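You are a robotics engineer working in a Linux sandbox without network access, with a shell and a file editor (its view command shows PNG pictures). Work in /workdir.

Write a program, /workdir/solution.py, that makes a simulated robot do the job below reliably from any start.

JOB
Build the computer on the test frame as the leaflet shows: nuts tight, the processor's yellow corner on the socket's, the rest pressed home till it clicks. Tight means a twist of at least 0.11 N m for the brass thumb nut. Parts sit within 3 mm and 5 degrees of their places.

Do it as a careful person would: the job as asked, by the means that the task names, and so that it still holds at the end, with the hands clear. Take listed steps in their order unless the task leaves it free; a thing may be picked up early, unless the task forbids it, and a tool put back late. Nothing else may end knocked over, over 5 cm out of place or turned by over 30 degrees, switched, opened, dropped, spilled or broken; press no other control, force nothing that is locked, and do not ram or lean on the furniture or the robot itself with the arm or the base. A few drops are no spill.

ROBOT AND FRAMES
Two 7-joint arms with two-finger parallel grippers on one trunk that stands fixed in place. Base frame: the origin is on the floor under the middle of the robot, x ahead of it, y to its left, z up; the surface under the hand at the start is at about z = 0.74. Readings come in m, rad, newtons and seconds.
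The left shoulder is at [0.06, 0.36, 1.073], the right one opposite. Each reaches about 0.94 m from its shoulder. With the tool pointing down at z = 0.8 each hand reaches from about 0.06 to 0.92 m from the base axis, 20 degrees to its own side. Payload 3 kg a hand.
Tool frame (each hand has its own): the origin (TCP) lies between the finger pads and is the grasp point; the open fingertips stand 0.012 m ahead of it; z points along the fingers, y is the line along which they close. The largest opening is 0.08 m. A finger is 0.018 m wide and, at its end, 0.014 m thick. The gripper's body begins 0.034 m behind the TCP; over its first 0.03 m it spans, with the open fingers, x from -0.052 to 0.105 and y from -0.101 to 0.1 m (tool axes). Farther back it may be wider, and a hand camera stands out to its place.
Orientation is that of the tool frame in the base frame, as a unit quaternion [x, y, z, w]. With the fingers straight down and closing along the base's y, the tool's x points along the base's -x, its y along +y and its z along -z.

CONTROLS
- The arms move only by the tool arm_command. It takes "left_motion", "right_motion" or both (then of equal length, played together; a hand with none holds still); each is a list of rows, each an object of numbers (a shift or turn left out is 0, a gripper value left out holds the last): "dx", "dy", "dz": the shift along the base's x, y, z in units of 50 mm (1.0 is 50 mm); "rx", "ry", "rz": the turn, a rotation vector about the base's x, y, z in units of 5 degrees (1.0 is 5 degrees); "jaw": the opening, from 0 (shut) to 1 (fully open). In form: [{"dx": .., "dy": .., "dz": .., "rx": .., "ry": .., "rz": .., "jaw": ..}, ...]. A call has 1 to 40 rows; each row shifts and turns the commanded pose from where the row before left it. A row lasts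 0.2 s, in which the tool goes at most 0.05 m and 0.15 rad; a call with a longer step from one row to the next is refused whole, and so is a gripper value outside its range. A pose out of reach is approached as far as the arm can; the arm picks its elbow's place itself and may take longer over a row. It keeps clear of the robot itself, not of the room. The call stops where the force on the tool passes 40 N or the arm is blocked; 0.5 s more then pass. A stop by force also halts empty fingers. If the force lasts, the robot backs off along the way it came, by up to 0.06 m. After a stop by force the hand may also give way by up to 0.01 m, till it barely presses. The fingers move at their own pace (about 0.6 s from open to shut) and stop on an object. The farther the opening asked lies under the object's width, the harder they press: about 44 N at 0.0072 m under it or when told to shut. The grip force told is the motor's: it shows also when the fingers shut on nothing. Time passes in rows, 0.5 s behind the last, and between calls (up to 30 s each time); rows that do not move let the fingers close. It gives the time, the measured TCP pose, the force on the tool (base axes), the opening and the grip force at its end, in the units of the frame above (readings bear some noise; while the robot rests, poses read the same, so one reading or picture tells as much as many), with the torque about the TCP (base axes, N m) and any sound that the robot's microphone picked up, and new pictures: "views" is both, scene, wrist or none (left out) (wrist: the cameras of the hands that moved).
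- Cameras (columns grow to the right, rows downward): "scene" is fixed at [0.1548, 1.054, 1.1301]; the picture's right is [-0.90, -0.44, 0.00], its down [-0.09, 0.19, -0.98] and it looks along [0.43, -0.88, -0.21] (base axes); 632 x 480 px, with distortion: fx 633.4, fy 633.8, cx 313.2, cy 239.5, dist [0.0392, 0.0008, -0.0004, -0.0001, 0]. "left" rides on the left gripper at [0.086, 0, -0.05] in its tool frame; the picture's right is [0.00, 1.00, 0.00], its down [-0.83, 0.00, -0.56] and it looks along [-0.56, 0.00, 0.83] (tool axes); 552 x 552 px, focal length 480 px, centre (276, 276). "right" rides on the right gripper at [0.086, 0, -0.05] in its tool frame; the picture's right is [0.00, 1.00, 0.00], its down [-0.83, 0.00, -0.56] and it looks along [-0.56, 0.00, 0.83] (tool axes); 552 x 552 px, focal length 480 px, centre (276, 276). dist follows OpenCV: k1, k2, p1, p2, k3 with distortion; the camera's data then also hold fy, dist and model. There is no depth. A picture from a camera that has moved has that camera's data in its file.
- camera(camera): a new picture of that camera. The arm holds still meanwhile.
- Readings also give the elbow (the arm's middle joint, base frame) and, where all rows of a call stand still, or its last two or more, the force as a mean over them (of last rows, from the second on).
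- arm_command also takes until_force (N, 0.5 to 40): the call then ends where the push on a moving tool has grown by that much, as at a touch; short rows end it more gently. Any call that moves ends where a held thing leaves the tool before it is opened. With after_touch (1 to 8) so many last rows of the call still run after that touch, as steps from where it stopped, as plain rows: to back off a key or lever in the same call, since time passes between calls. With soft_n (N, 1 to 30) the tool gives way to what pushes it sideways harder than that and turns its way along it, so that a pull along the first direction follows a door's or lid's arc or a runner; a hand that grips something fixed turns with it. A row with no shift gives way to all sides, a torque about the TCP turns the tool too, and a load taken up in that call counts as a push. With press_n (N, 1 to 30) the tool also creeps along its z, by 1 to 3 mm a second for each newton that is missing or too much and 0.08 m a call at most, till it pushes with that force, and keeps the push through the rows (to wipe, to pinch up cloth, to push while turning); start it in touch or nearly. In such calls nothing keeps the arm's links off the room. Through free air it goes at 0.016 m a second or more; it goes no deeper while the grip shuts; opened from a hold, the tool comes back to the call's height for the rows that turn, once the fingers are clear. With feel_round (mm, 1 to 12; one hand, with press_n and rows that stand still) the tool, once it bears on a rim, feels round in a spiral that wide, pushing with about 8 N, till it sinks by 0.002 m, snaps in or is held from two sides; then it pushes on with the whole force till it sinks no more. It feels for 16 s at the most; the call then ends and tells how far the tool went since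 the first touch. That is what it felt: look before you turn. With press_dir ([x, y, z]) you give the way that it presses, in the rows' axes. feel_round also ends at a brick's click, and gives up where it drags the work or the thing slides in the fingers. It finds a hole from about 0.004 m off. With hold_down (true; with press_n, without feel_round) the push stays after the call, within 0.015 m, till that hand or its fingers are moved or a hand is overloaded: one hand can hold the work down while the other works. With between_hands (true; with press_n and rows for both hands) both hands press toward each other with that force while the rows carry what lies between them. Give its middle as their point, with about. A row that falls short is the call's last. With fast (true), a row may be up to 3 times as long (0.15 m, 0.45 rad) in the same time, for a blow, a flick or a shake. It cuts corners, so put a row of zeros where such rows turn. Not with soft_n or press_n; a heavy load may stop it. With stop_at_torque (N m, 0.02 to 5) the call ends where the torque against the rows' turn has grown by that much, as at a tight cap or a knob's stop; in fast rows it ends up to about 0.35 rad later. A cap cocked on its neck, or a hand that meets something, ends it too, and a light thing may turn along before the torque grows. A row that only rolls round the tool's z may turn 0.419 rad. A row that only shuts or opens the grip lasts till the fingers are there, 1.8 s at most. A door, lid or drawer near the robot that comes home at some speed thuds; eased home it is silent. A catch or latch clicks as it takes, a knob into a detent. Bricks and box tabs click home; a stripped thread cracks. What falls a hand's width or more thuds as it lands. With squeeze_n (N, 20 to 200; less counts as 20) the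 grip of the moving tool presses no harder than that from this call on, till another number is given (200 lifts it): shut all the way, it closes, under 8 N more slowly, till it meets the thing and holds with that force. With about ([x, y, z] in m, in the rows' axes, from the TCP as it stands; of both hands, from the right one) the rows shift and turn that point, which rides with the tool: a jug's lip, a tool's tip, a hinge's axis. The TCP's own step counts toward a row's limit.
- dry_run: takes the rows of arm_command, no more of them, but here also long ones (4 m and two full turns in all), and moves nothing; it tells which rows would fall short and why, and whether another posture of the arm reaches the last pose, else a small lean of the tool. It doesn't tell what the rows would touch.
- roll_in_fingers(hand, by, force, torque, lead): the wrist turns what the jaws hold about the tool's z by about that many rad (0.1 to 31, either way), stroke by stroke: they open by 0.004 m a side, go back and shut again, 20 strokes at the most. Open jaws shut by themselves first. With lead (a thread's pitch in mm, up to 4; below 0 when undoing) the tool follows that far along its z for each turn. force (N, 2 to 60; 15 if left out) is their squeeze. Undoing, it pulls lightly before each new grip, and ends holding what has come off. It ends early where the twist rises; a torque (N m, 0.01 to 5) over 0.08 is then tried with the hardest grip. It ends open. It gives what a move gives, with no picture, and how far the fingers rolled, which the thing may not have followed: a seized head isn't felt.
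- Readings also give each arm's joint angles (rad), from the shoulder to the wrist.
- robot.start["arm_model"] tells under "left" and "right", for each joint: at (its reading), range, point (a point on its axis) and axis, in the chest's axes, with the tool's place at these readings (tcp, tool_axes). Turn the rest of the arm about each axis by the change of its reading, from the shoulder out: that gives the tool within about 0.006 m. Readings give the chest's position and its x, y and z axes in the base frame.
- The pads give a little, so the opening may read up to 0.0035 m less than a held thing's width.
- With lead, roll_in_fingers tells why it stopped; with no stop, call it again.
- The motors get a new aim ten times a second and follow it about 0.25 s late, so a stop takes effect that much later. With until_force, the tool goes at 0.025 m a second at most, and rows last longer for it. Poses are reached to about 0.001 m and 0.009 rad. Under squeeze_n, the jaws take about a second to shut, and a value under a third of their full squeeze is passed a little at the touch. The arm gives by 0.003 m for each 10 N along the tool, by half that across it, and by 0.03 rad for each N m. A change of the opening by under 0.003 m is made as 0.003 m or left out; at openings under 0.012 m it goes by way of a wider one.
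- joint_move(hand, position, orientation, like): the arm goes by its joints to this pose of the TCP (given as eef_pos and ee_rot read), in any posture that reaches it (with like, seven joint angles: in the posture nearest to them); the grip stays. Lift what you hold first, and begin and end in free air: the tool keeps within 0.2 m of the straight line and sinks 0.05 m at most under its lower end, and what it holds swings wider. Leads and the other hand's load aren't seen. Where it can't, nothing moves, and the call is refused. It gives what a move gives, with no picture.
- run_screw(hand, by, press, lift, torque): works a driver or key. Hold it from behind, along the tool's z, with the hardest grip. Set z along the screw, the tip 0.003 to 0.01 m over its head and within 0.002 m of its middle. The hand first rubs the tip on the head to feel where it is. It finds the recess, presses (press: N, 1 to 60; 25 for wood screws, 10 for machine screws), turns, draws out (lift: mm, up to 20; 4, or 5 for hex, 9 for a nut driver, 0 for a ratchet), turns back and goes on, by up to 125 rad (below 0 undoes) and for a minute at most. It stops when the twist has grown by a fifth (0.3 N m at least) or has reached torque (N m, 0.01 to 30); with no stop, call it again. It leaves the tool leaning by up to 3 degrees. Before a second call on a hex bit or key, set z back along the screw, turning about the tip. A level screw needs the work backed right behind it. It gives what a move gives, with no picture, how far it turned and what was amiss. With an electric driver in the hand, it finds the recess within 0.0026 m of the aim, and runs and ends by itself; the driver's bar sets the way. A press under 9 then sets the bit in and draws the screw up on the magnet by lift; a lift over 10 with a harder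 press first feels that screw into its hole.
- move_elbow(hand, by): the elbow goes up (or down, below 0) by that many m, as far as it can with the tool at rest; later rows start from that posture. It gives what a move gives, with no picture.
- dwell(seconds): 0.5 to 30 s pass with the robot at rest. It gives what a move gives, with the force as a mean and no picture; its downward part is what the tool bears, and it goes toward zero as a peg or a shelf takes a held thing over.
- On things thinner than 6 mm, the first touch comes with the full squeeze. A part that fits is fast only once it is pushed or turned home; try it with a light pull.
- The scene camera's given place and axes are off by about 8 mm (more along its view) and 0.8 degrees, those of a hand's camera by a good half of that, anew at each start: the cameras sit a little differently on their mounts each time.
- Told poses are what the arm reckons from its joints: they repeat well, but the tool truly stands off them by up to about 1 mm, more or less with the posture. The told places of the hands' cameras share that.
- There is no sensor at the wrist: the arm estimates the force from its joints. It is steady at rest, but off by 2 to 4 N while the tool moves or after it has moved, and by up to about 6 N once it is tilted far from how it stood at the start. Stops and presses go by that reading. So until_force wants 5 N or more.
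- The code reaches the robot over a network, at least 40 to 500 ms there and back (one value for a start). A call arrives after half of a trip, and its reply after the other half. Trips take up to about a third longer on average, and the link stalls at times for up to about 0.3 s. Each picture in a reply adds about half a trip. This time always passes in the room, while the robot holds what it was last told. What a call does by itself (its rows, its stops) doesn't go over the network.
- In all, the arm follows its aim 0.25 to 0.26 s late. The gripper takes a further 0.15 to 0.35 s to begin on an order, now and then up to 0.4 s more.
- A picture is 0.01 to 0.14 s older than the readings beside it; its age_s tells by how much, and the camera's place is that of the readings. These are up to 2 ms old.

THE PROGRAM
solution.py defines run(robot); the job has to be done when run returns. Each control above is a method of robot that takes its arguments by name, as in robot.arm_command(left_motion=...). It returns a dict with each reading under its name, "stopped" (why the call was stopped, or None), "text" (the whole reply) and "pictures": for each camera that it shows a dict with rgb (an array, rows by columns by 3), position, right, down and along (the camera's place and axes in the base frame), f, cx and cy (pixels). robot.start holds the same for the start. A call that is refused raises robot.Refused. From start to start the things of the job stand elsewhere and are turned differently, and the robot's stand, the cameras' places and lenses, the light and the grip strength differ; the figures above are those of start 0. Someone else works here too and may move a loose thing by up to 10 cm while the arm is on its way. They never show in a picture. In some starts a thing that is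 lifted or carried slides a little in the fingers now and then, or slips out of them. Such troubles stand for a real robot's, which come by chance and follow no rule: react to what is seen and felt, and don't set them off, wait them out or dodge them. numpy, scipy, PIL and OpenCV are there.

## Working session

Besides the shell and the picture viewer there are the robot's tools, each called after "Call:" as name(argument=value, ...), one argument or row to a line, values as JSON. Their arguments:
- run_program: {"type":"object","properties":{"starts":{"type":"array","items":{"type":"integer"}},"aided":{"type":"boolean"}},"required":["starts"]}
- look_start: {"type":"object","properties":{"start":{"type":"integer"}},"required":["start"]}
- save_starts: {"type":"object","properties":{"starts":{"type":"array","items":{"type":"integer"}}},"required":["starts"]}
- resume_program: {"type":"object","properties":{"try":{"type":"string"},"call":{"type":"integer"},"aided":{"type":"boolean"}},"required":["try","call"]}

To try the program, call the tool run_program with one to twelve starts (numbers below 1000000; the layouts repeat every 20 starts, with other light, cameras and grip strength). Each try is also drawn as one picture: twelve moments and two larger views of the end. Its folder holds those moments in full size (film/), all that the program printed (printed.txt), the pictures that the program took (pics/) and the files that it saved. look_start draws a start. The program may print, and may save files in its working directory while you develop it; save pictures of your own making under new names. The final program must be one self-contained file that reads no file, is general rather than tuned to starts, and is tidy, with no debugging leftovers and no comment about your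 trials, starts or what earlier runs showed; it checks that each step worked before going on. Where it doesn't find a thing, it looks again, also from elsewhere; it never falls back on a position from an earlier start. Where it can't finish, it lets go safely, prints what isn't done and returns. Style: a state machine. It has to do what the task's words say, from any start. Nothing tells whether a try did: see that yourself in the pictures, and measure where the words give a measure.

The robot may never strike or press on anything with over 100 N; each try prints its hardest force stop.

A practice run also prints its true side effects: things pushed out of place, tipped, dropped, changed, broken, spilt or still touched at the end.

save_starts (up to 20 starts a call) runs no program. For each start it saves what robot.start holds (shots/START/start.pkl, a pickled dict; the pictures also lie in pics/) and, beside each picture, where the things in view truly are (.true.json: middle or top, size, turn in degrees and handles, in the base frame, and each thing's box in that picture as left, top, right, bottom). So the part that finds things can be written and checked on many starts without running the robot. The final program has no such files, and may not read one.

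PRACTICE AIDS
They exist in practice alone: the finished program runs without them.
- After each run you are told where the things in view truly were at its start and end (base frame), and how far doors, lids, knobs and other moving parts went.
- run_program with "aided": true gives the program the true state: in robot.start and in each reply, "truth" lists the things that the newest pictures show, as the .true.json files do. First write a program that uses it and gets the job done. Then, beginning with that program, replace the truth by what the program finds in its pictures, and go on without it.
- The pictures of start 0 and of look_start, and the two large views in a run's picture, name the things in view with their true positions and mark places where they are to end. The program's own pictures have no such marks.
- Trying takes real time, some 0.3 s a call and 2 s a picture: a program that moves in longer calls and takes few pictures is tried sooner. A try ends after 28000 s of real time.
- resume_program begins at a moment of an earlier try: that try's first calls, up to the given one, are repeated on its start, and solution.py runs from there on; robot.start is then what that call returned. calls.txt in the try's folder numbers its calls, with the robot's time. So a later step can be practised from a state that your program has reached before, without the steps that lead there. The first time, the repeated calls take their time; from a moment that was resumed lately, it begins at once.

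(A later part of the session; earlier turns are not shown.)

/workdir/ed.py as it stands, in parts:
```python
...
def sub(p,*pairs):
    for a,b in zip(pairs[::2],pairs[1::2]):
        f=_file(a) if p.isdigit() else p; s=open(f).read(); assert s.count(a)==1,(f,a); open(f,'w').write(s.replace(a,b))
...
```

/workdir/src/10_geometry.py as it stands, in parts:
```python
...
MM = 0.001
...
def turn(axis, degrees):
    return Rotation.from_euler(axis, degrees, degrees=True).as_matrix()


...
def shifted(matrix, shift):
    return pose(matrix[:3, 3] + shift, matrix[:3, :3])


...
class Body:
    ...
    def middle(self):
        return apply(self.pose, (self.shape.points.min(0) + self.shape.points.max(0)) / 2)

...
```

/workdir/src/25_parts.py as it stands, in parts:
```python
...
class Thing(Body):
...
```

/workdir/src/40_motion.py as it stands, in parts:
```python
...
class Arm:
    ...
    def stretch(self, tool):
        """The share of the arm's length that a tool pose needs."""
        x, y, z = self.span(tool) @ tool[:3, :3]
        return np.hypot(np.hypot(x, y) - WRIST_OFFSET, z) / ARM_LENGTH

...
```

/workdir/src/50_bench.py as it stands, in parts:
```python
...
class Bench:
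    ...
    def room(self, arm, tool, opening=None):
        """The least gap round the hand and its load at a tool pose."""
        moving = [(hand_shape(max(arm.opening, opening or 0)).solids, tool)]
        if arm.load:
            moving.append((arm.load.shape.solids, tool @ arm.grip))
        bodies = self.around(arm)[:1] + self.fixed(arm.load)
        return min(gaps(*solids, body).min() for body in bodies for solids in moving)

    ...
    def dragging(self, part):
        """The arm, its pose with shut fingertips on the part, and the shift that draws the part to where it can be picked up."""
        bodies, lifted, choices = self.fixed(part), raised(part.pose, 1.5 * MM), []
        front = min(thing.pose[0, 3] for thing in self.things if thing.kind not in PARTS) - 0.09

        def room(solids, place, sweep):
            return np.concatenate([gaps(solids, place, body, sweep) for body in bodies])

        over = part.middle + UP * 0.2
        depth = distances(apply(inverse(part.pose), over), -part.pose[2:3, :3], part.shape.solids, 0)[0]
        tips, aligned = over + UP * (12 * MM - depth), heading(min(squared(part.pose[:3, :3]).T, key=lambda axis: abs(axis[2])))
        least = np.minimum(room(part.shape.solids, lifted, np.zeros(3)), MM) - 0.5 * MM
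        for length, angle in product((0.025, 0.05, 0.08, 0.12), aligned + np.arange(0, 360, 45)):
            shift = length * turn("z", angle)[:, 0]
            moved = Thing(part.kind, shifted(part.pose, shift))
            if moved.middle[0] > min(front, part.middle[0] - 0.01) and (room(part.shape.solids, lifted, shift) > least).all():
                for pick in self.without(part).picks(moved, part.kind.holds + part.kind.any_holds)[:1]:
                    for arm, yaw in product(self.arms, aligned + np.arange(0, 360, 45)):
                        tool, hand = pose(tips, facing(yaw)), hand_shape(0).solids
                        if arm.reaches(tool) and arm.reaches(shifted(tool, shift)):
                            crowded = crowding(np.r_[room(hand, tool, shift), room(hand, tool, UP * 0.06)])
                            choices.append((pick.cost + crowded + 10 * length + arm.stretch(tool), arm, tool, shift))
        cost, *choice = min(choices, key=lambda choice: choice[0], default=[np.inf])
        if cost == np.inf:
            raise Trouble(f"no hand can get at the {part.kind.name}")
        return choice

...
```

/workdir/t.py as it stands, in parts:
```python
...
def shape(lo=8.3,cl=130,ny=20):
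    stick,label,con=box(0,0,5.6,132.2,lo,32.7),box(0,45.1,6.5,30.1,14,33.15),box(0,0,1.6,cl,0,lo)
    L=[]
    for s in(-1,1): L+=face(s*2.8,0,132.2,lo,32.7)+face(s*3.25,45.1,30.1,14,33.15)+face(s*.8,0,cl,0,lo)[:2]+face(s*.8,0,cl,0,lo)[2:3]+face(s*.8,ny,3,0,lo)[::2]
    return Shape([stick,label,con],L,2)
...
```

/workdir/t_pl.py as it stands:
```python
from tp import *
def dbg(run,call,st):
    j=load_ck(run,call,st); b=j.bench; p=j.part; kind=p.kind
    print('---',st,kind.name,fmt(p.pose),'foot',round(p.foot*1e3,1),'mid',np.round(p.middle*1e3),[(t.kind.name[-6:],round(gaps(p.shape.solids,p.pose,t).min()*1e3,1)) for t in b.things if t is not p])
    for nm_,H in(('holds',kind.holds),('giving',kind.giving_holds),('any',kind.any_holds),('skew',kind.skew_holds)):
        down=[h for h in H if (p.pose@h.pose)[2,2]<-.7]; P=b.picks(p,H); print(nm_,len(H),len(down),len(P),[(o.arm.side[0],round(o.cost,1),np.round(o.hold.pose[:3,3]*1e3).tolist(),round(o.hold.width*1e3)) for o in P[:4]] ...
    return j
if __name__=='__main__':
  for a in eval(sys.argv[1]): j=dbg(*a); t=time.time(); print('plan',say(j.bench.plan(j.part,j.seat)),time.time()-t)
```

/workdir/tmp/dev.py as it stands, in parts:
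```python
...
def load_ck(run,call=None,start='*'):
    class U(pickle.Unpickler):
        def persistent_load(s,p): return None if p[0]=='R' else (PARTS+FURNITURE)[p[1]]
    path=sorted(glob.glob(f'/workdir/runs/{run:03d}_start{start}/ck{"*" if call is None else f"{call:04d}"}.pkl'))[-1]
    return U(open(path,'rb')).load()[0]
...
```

View /workdir/tmp/a.png

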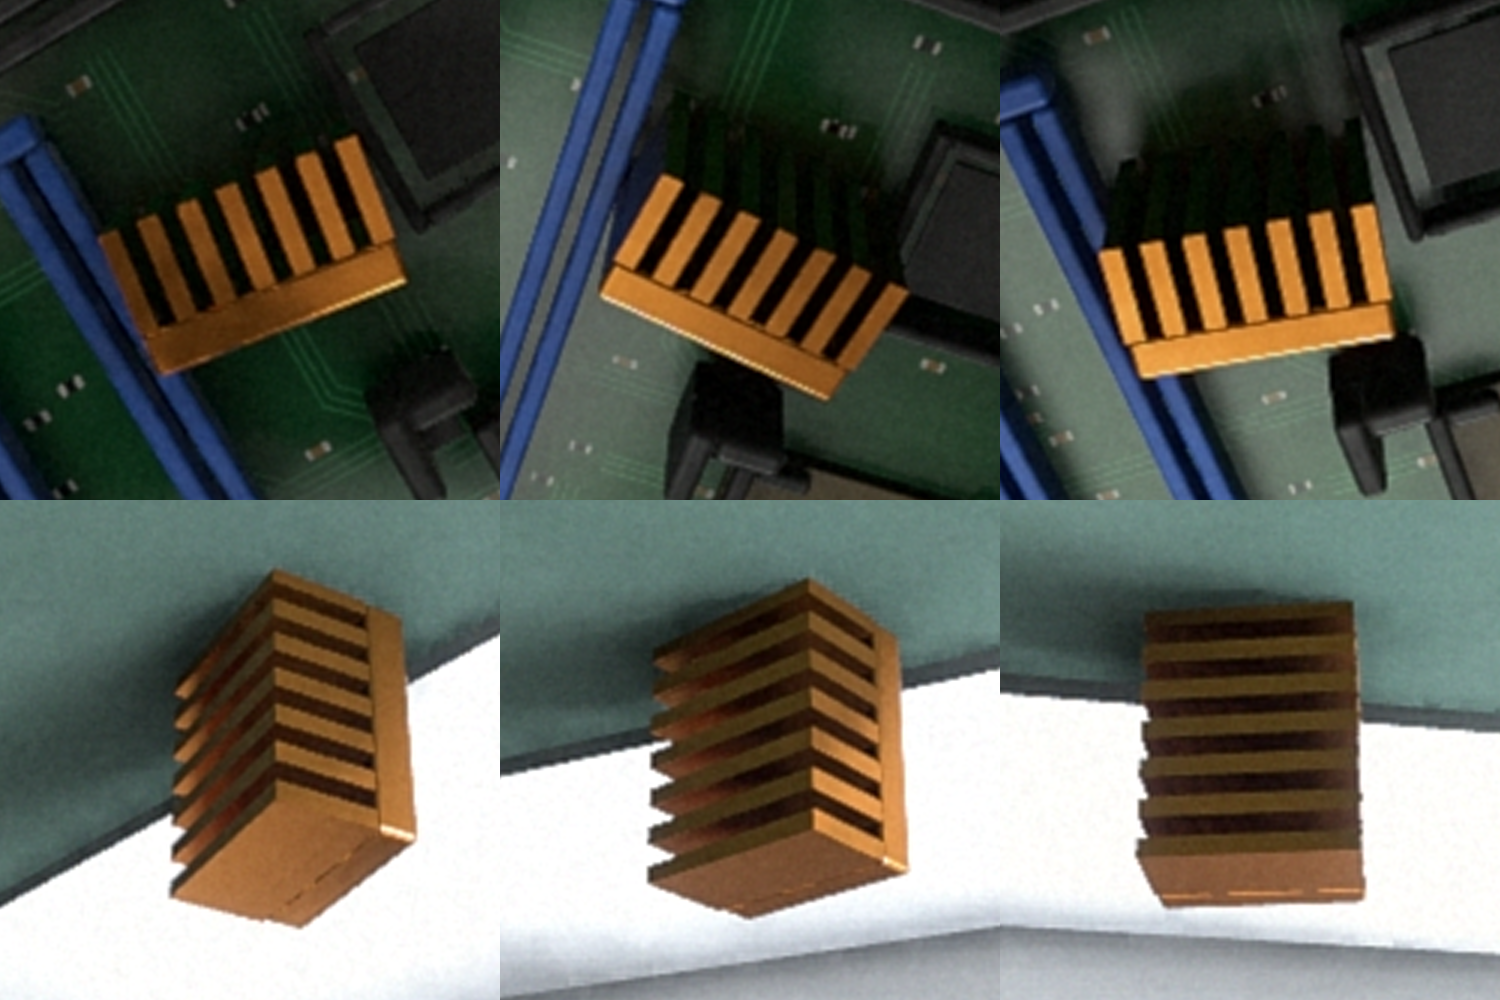

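```bash
cd /workdir; ls runs/041_start204 | head -5; ls runs/041_start204/pics 2>/dev/null | tail -5; ls runs/041_start204/film 2>/dev/null; ls -d runs/041*/pics; cat src/25_parts.py
```

```text
ck0000.pkl
ck0017.pkl
ck0019.pkl
ck0040.pkl
ck0042.pkl
704_right.png
707_right.json
707_right.png
709_right.json
709_right.png
runs/041_start202/pics
runs/041_start203/pics
runs/041_start204/pics
runs/041_start205/pics
runs/041_start206/pics
runs/041_start208/pics
runs/041_start209/pics
runs/041_start211/pics


# ---------------------------------------------------------------- the things of the job

class State(Enum):
    SURVEY = auto()
    CHOOSE = auto()
    FIND = auto()
    PICK = auto()
    HAND_OVER = auto()
    SET_ASIDE = auto()
    DRAG = auto()
    INSERT = auto()
    SCREW = auto()
    INSPECT = auto()
    PUSH = auto()
    RECOVER = auto()
    FINISH = auto()
    END = auto()


Hold = namedtuple("Hold", "pose width cost square", defaults=[True])
PAD = np.array(list(product(np.arange(-9, 9.1, 1.5), [0], np.arange(-7.5, 12.1, 1.5)))) * MM


def way_out(tool):
    """The steepest direction in which open fingers slide off what they hold."""
    way = UP - tool[2, 1] * tool[:3, 1]
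    return way / np.linalg.norm(way)


def crowding(room):
    """Near zero with room all round, more for each thing that is close, endless at a touch."""
    return (np.exp(-room / (2 * MM)) + 0.05 * np.exp(-room / (10 * MM))).sum() if room.min() > 0 else np.inf


def from_above(spots, widths, leans=(0,), cost=0.0):
    """Holds down onto the upright part: the TCP's spots, the best first, and the width for each yaw of the hand."""
    return [Hold(pose(np.array(spot) * MM, facing(yaw + flip, lean)), width * MM, cost + 0.03 * rank + abs(lean) / 150)
            for (rank, spot), (yaw, width), flip, lean in product(enumerate(spots), widths.items(), (0, 180), leans)]


def from_side(spots, widths, leans=(0,)):
    """The same for the part lying on either of its x faces, in the axes that it then has."""
    return [hold._replace(pose=pose(rotation=turn("z", flip) @ turn("y", -90)) @ hold.pose)
            for hold in from_above(spots, widths, leans) for flip in (0, 180)]


def from_all_sides(shape, asides, leans, skews=((0, 0),)):
    """Holds down onto each of the shape's faces, wherever the pads get a fair bite of it."""
    holds = []
    for rotation in Rotation.create_group("O").as_matrix():
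        lying, corners = Body(shape, pose(rotation=rotation)), box_corners(shape.solids).reshape(-1, 3) @ rotation.T
        top, size = corners.max(0), np.ptp(corners, axis=0)
        depths = {min(share * size[2], 22 * MM) for share in (0.85, 0.65, 0.45)}
        for aside, depth, lean, (yaw, roll) in product(asides, depths, leans, skews):
            axes, square = turn("x", roll) @ facing(yaw, lean), not (yaw or roll)
            tips = top - size * [0.5 - aside, 0.5, 0] + UP * (9 * MM * abs(axes[2, 0]) - depth)
            tool = pose(tips - 12 * MM * axes[:, 2], axes)
            pad, across = apply(inverse(lying.pose) @ tool, PAD), axes[:, 1] @ rotation
            one, other = (0.1 - distances(pad + 0.1 * side, -side[None], shape.solids, 0) for side in (across, -across))
            width = one.max() + other.max() + MM
            bite = ((one > one.max() - 1.5 * MM) & (other > other.max() - 1.5 * MM) if square else one > -1).sum()
            if bite >= 6 and width < FULL_OPENING - 5 * MM:
                tool = shifted(tool, axes[:, 1] * (one.max() - other.max()) / 2)
                if gaps(hand_shape(width + 3 * MM).solids, tool, lying, way_out(tool) * 0.06).min() > MM:
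                    cost = 0.3 + 8 / bite + 10 * abs(aside) * size[0] + abs(lean) / 150 + (abs(yaw) + abs(roll)) / 40
                    holds.append(Hold(inverse(lying.pose) @ tool, width, cost, square))
    return holds


def resting(shape, rotation=np.eye(3), support=FLOOR):
    """The pose over the table of a shape that lies, so turned, on a support of that height."""
    lowest = (box_corners(shape.solids) @ rotation[2]).min()
    return pose(UP * (support * MM - lowest), rotation)


@dataclass(eq=False)
class Kind:
    """A sort of thing. Lengths are in millimetres."""
    name: str
    shape: Shape
    toppled: Shape = None           # its shape when it does not stand, if more shows then
    support: float = FLOOR          # height over the table at which it usually stands
    poses: tuple = (np.eye(3),)     # the ways in which it can lie
    turns: int = 1                  # how often it looks the same in a full turn
    holds: tuple = ()
    seats: tuple = ()               # its places on the frame or the board
    rim: float = 0.0                # height over its seat at which it meets its socket
    fixing: State = State.CHOOSE    # what makes it fast
    top: tuple = (0, 0, 0)          # where to push it home

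    @property
    def rests(self):
        return [resting(self.shape, rotation, self.support) for rotation in self.poses]

    def tumbles(self, step):
        """All the ways in which it may come to lie, about so many degrees apart."""
        leans = range(0, 31 if self is BOARD else 181, step)
        counts = {lean: 1 if self is NUT else max(round(90 / step * np.sin(np.radians(lean))) * 4, 1) for lean in leans}
        return [turn("y", lean) @ turn("z", 360 * k / count) for lean, count in counts.items() for k in range(max(count // self.turns, 1))]

    @property
    def freedom(self):
        """How it can move in a fit, along its own axes."""
        return ROUND if self is NUT else FREE

    @cached_property
    def any_holds(self):
        return from_all_sides(self.toppled or self.shape, (0, 0.15, -0.15, 0.3, -0.3, 0.44, -0.44), (0, -20, 15, 30, 44))

    @cached_property
    def skew_holds(self):
        """Holds that do not meet the faces squarely: good enough to take it somewhere else."""
        return from_all_sides(self.toppled or self.shape, (0, 0.25, -0.25), (0, 25), list(product((0, 12, -12, 24, -24), (0, 20, -20)))[1:])

    @cached_property
    def giving_holds(self):
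        """Holds from the side or from below that leave room for the other hand to take it from above."""
        holds = []
        for hold in self.any_holds:
            if -0.4 < hold.pose[2, 2] < 0.9:
                giver = Body(hand_shape(hold.width), hold.pose)
                cost = min(crowding(gaps(hand_shape(taker.width + 5 * MM).solids, taker.pose, giver, UP * 0.06))
                           for taker in self.holds if tilt(taker.pose) > 130)
                holds += [hold._replace(cost=hold.cost + cost)] * int(cost < np.inf)
        return holds

    def shape_at(self, place):
        return self.toppled if self.toppled and tilt(place) > 40 else self.shape


class Thing(Body):
    def __init__(self, kind, place):
        super().__init__(kind.shape_at(place), place)
        self.kind, self.score = kind, 0.0


UPRIGHT, ON_SIDE = np.eye(3), turn("y", 90)
NUT_HOLD = 20.5 * MM
FRAME = Kind("test frame", frame_shape(), support=0, turns=4)
BOARD_TRAY = Kind("mainboard tray", board_tray_shape(), support=0, turns=4)
PARTS_TRAY = Kind("component tray", parts_tray_shape(), support=0, turns=4)
LEAFLET = Kind("leaflet", leaflet_shape(), support=0, poses=(turn("x", 61.7),))
BOARD = Kind("mainboard", board_shape(), support=12.7, rim=12, seats=[offset(z=BOARD_SEAT)],
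             holds=from_above([(-73.3, 0, 29)], {90: 24}))
NUT = Kind("thumb nut", nut_shape(), toppled_nut(), turns=8, rim=10.4, fixing=State.SCREW,
           seats=[offset(a * STUD_PITCH, b * STUD_PITCH) for a, b in CORNERS],
           holds=from_above([(0, 0, NUT_HOLD / MM)], {0: 16, 45: 16, 90: 16, 135: 16}) + from_above([(0, 0, 23.5)], {0: 16, 90: 16}, cost=0.5))
PROCESSOR = Kind("processor", processor_shape(), toppled_processor(), support=12.8, rim=2.3, seats=[offset(-20, 22, 3.15)],
                 holds=from_above([(0, 0, 12.4)], {0: 37.4}))
COOLER = Kind("chipset cooler", cooler_shape(), toppled_cooler(), turns=2, rim=2.3, fixing=State.PUSH, top=(0, 0, 15.8),
              seats=[offset(-20, -36, 2.1)], holds=from_above([(0, 0, 19)], {0: 22, 90: 27.9}, (0, 15, -15)))
SINK = Kind("heat sink", sink_shape(), toppled_sink(), turns=4, rim=5.9, fixing=State.PUSH, top=(0, 0, 29.7),
            seats=[offset(-20, 22, 8.7)], holds=from_above([(0, 0, 26)], {0: 54.6, 90: 54.6}))
FAN = Kind("fan", fan_shape(), toppled_fan(), turns=4, rim=5.7, fixing=State.PUSH, top=(0, 0, 15),
           seats=[offset(-20, 22, 38.4)], holds=from_above([(0, 0, 16), (0, 0, 21), (0, 0, 22.5)], {0: 50, 90: 50}, (0, 15, -15)))
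POWER = Kind("power module", power_shape(), toppled_power(), poses=(UPRIGHT, ON_SIDE), turns=2, rim=9.5, fixing=State.PUSH,
             top=(0, 0, 33.7), seats=[offset(75, 0, 0.5)],
             holds=from_above([(0, 0, 33)], {90: 11.4})
             + from_side([(17, 0, 8.3), (22, 0, 8.3), (13, 0, 8.3), (17, 0, 11), (22, 0, 11), (13, 0, 11)], {0: 51.5})
             + from_side([(16.85, y, z) for z in (8.3, 11) for y in (0, 12, -12)], {90: 33.7}))
MEMORY = Kind("memory module", memory_shape(), toppled_memory(), support=10.5, rim=5.8, fixing=State.PUSH, top=(0, 0, 32.7),
              seats=[offset(31, 12, 1), offset(53, 12, 1)],
              holds=from_above([(0, y, 31) for y in (0, 27, -30, 32)], {90: 5.6})
              + from_above([(0, y, 35) for y in (0, 27, -30, 32)] + [(0, -47, 31)], {90: 5.6}, cost=0.4))
CARD = Kind("graphics card", card_shape(), toppled_card(), rim=5.8, fixing=State.PUSH, top=(-1.6, 6.1, 66.7),
            seats=[offset(-2.7, -72.2, 0.6)], holds=from_above([(x, -0.2, 60) for x in (0, 15, -15, 32, -32)], {0: 17}))
TRAYS = (BOARD_TRAY, PARTS_TRAY)
FURNITURE = (FRAME, *TRAYS, LEAFLET)
SLOTTED = (MEMORY, CARD)
PARTS = (BOARD, NUT, PROCESSOR, COOLER, SINK, FAN, POWER, MEMORY, CARD)
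```

```bash
cd /workdir; export OMP_NUM_THREADS=1; python3 - <<'E'
import cv2,glob,numpy as np
fs=[f for f in sorted(glob.glob('runs/041_start204/pics/*_right.png')) if 579<=int(f.split('/')[-1][:3])<=597]
ims=[cv2.resize(cv2.imread(f),(460,460),interpolation=cv2.INTER_AREA) for f in fs][:8]
while len(ims)%4: ims.append(ims[0]*0)
cv2.imwrite('tmp/a.png',np.vstack([np.hstack(ims[i:i+4]) for i in range(0,len(ims),4)]))
E
```

```text
(no output)
```

View /workdir/tmp/a.png

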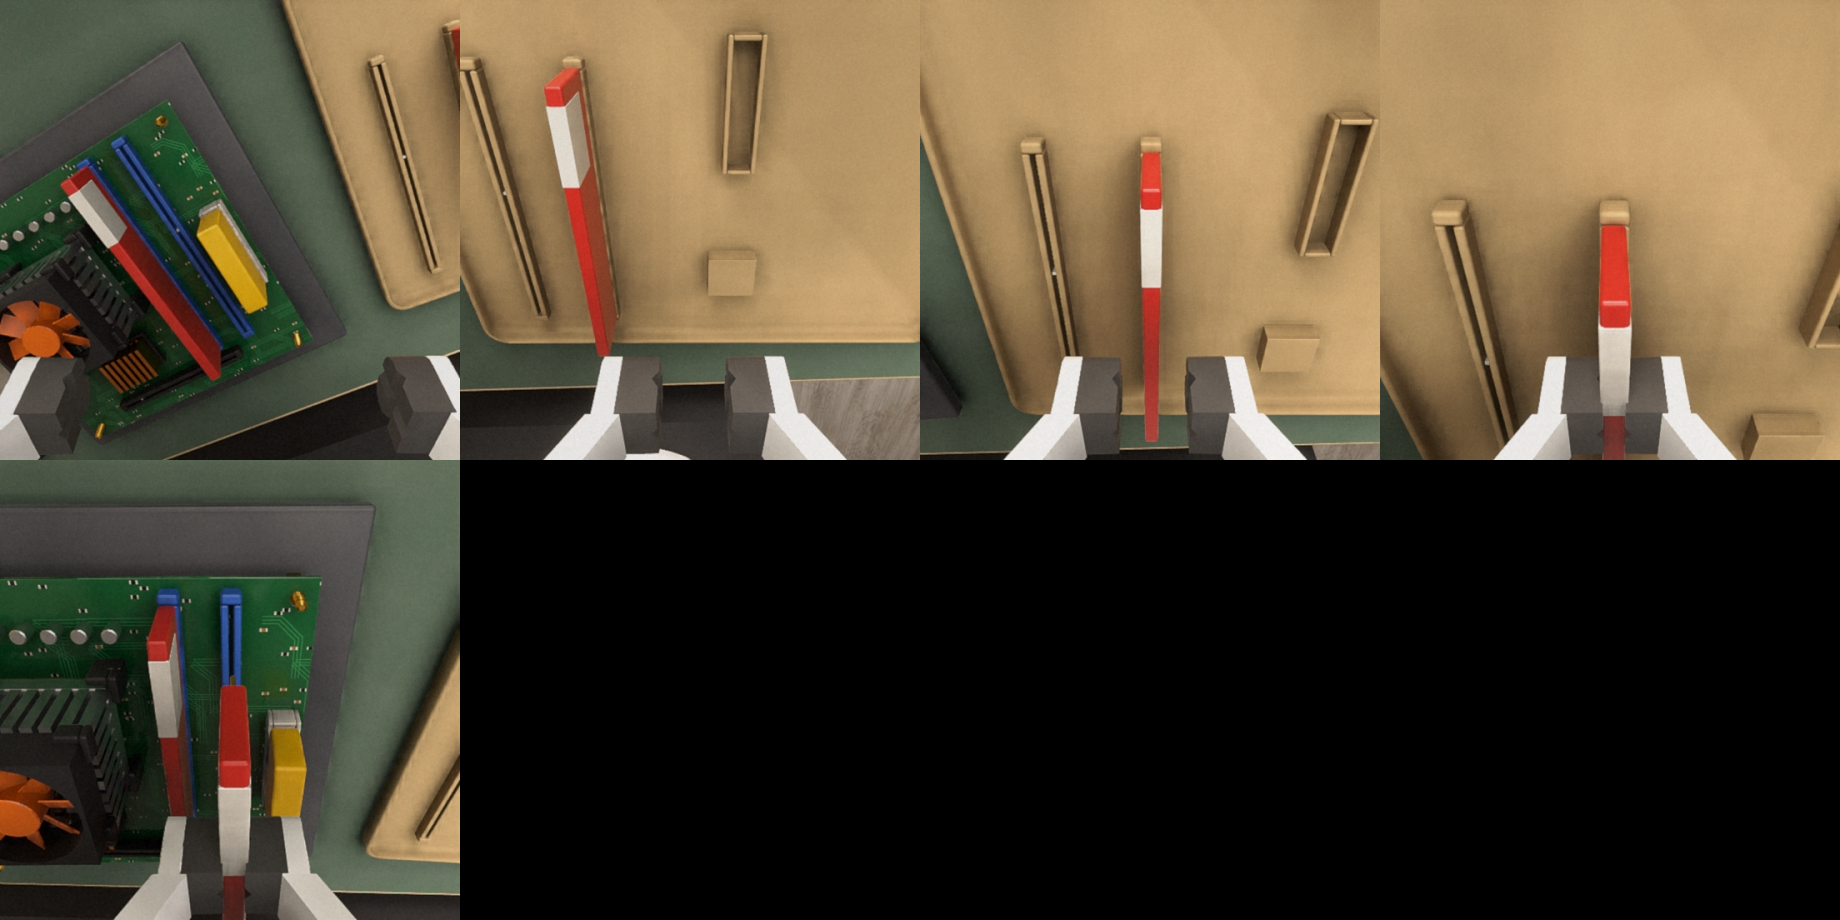

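```bash
cd /workdir; export OMP_NUM_THREADS=1; python3 - <<'E'
import cv2,glob,numpy as np
fs=sorted(glob.glob('runs/041_start204/pics/*_right.png'))[-8:]
ims=[cv2.resize(cv2.imread(f),(400,400),interpolation=cv2.INTER_AREA) for f in fs][:8]
cv2.imwrite('tmp/a.png',np.vstack([np.hstack(ims[i:i+4]) for i in range(0,len(ims),4)]))
E
```

```text
(no output)
```

View /workdir/tmp/a.png

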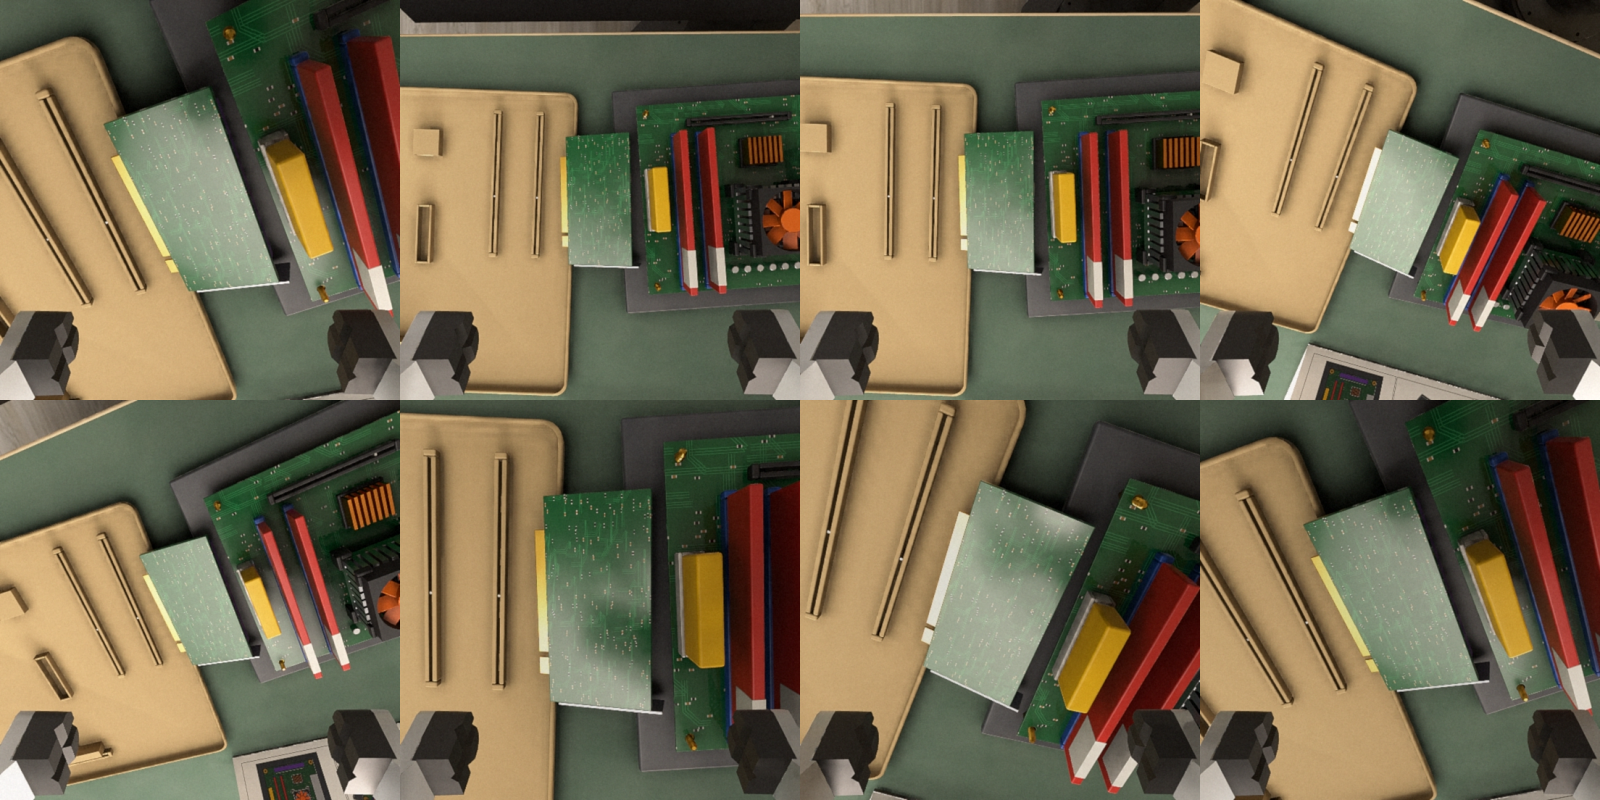

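```bash
cd /workdir; export OMP_NUM_THREADS=1; python3 - <<'E'
from ed import *
sub('50','''        least = np.minimum(room(part.shape.solids, lifted, np.zeros(3)), MM) - 0.5 * MM
        for length, angle in product((0.025, 0.05, 0.08, 0.12), aligned + np.arange(0, 360, 45)):
            shift = length * turn("z", angle)[:, 0]
            moved = Thing(part.kind, shifted(part.pose, shift))
            if moved.middle[0] > min(front, part.middle[0] - 0.01) and (room(part.shape.solids, lifted, shift) > least).all():
''','''        least = np.minimum(room(part.shape.solids, lifted, np.zeros(3)), MM) - 0.5 * MM
        for length, angle in product((0.025, 0.05, 0.08, 0.12), aligned + np.arange(0, 360, 45)):
            shift = length * turn("z", angle)[:, 0]
            moved, graze = Thing(part.kind, shifted(part.pose, shift)), max((least - room(part.shape.solids, lifted, shift)).max(), 0)
            if moved.middle[0] > min(front, part.middle[0] - 0.01) and graze < 4 * MM:
''','pick.cost + crowded + 10 * length + arm.stretch(tool)','pick.cost + crowded + 10 * length + 3 * graze / MM + arm.stretch(tool)')
E
cat > t6.py <<'E'
from t_pl import *
for a in[(41,577,211),(41,564,208),(41,596,204)]:
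    j=load_ck(*a); b=j.bench; p=j.part; t=time.time()
    try:
        arm,tool,shift=b.dragging(p); print('  drag',arm.side,fmt(tool),np.round(shift*1e3),f'{time.time()-t:.0f}s')
    except Trouble as e: print('  ',e,f'{time.time()-t:.0f}s')
E
python3 t6.py; sed -n 1,242p src/10_geometry.py
```

```text
  drag right 462.38 -108.49 758.86 / -140.45 0.00 180.00 [-39. -32.   0.] 18s
  drag right 373.68 -306.66 758.02 / -88.15 0.00 180.00 [80.  3.  0.] 9s
  drag left 369.99 -282.72 775.64 / 46.03 0.00 180.00 [-80.  -1.  -0.] 6s
"""Builds the computer on the test frame, step by step as its leaflet shows."""

import re
from collections import namedtuple
from contextlib import suppress
from copy import copy
from dataclasses import dataclass, replace
from enum import Enum, IntEnum, auto
from functools import cached_property, lru_cache
from itertools import chain, islice, product

import cv2
import numpy as np
from scipy.optimize import least_squares
from scipy.spatial.transform import Rotation

MM = 0.001
UP = np.array([0.0, 0.0, 1.0])
DOWN = np.diag([-1.0, 1.0, -1.0])


class Trouble(Exception):
    """A step did not work out as expected."""


# ---------------------------------------------------------------- geometry

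def pose(position=(0, 0, 0), rotation=np.eye(3)):
    matrix = np.eye(4)
    matrix[:3, :3] = rotation
    matrix[:3, 3] = position
    return matrix


def turn(axis, degrees):
    return Rotation.from_euler(axis, degrees, degrees=True).as_matrix()


def spin(vector):
    return Rotation.from_rotvec(vector).as_matrix()


def facing(yaw, lean=0.0):
    """Fingers down, the camera looking along yaw; with lean it looks more steeply down."""
    return turn("z", yaw) @ turn("y", lean) @ DOWN


def offset(x=0.0, y=0.0, z=0.0, yaw=0.0):
    """A pose given in millimetres and degrees."""
    return pose(np.array([x, y, z]) * MM, turn("z", yaw))


def inverse(matrix):
    return pose(-matrix[:3, :3].T @ matrix[:3, 3], matrix[:3, :3].T)


def apply(matrix, points):
    return points @ matrix[:3, :3].T + matrix[:3, 3]


def nudged(matrix, twist):
    """The pose shifted and turned about its own origin, along the outer axes."""
    return pose(matrix[:3, 3] + twist[:3], spin(twist[3:]) @ matrix[:3, :3])


def difference(goal, start):
    """The twist that nudges start into goal."""
    rotation = Rotation.from_matrix(goal[:3, :3] @ start[:3, :3].T)
    return np.r_[goal[:3, 3] - start[:3, 3], rotation.as_rotvec()]


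def shifted(matrix, shift):
    return pose(matrix[:3, 3] + shift, matrix[:3, :3])


def raised(matrix, height):
    return shifted(matrix, UP * height)


def apart(one, other):
    """The level distance between two poses."""
    return np.linalg.norm(one[:2, 3] - other[:2, 3])


def tilt(matrix):
    return np.degrees(np.arccos(np.clip(matrix[2, 2], -1, 1)))


def heading(vector):
    return np.degrees(np.arctan2(vector[1], vector[0]))


def levelled(matrix):
    return pose(matrix[:3, 3], turn("z", heading(matrix[:3, 0])))


def unrolled(matrix):
    """The pose rolled about its z till its y is level."""
    across = np.cross(UP, matrix[:3, 2])
    across /= np.linalg.norm(across)
    return pose(matrix[:3, 3], np.c_[np.cross(across, matrix[:3, 2]), across, matrix[:3, 2]])


def squared(rotation):
    """The rotation, tipped the shortest way till one of its axes is upright."""
    axis = max([*rotation.T, *-rotation.T], key=lambda axis: axis[2])
    return spin(np.cross(axis, UP) / np.sinc(np.arccos(min(axis[2], 1)) / np.pi)) @ rotation


def tool_yaw(tool):
    """How far a tool pose is turned about the vertical, whatever its lean."""
    _, _, z, w = Rotation.from_matrix(tool[:3, :3] @ DOWN).as_quat()
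    return wrap(2 * np.degrees(np.arctan2(z, w)))


def wrap(degrees, period=360.0):
    return (degrees + period / 2) % period - period / 2


def spread(*values):
    """Three lengths in millimetres and three angles in degrees as a twist."""
    return np.r_[np.array(values[:3]) * MM, np.radians(values[3:])]


# ---------------------------------------------------------------- shapes (mm)

def box(x, y, size_x, size_y, low, high):
    return np.array([[x - size_x / 2, y - size_y / 2, low], [x + size_x / 2, y + size_y / 2, high]], float)


def loop(*corners):
    return [(corners[i - 1], corners[i]) for i in range(len(corners))]


def rim(solid, level=1):
    """The upper (or lower) four edges of a box."""
    (x0, y0, _), (x1, y1, _) = solid
    z = solid[level][2]
    return loop((x0, y0, z), (x1, y0, z), (x1, y1, z), (x0, y1, z))


def wire(solid):
    top, bottom = rim(solid), rim(solid, 0)
    return top + bottom + [(a[0], b[0]) for a, b in zip(top, bottom)]


def crosswise(*solids):
    """The short level edges of long thin boxes: they alone tell where these are along their length."""
    return [(a, b) for solid in solids for a, b in wire(solid)[:8] if np.linalg.norm(np.subtract(a, b)) < 20]


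def rectangle(x, y, size_x, size_y, z):
    return rim(box(x, y, size_x, size_y, z, z))


def circle(x, y, radius, z, count=16):
    """Short tangents all round a level circle."""
    lines = []
    for angle in np.arange(count) * 2 * np.pi / count:
        c, s = np.cos(angle), np.sin(angle)
        middle, half = np.array([x + radius * c, y + radius * s, z]), np.array([-s, c, 0]) * 0.1
        lines.append((middle - half, middle + half))
    return lines


def dots(*patches):
    """Points spread over flat boxes."""
    return np.array([low + (high - low) * share for low, high in patches
                     for share in product(*[(0, 0.5, 1) if size else (0,) for size in high - low])])


class Colour(IntEnum):
    GREY, RED, ORANGE, YELLOW, METAL, BEIGE, GREEN, PURPLE, BLACK, PLAIN_GREEN = range(10)


class Shape:
    """What a thing is like: solid boxes, points on its edges, and points of known colour."""

    def __init__(self, solids, lines=(), step=2.5, **paint):
        self.solids = np.array(solids, float).reshape(-1, 2, 3) * MM
        self.paint = {Colour[name.upper()]: points * MM for name, points in paint.items()}
        points, tangents = [], []
        for start, end in np.array(lines, float):
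            length = np.linalg.norm(end - start)
            count = max(1, int(length / step + 0.01))
            points += [start + (end - start) * (i + 0.5) / count for i in range(count)]
            tangents += [(end - start) / length] * count
        self.points, self.tangents = np.reshape(points, (-1, 3)) * MM, np.reshape(tangents, (-1, 3))


class Body:
    """A shape at a pose."""

    def __init__(self, shape, place):
        self.shape, self.pose = shape, place
        self.support = self.weakest = self.evidence = 0.0

    @property
    def points(self):
        return apply(self.pose, self.shape.points)

    @property
    def middle(self):
        return apply(self.pose, (self.shape.points.min(0) + self.shape.points.max(0)) / 2)

    @property
    def foot(self):
        return apply(self.pose, box_corners(self.shape.solids))[..., 2].min()

    @property
    def radius(self):
        return np.sqrt(self.shape.points.var(0).sum())


def box_corners(solids):
    return np.array([[solids[:, i, 0], solids[:, j, 1], solids[:, k, 2]] for i, j, k in product((0, 1), repeat=3)]).transpose(2, 0, 1)


def gaps(solids, place, body, sweep=np.zeros(3)):
    """How far each box of the body stays from the solids while these move on from place by sweep."""
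    between = inverse(place) @ body.pose
    theirs = between[:3, :3].T
    axes = np.r_[np.eye(3), theirs, np.cross(np.eye(3)[:, None], theirs).reshape(-1, 3)]
    lengths = np.linalg.norm(axes, axis=1)
    axes = (axes[lengths > 0.01] / lengths[lengths > 0.01, None]).T
    way = sweep @ place[:3, :3] @ axes / 2
    middles = (solids.mean(1) @ axes + way)[:, None] - apply(between, body.shape.solids.mean(1)) @ axes
    halves = (np.ptp(solids, axis=1) @ np.abs(axes))[:, None] + np.ptp(body.shape.solids, axis=1) @ np.abs(theirs @ axes)
    return (np.abs(middles) - halves / 2 - np.abs(way)).max(2).min(0)


def distances(starts, rays, solids, margin):
    """How many times its length each ray goes before it meets one of the boxes (all in one frame)."""
    scale = 1 / np.where(np.abs(rays) < 1e-9, 1e-9, rays)
    a = (solids[:, None, 0] - margin - starts) * scale
    b = (solids[:, None, 1] + margin - starts) * scale
    enter, leave = np.minimum(a, b).max(2), np.maximum(a, b).min(2)
    return np.where((enter < leave) & (leave > 0), enter, np.inf).min(0)


def hidden(points, eye, solids):
    return distances(points, eye - points, solids, -0.15 * MM) < 1
```

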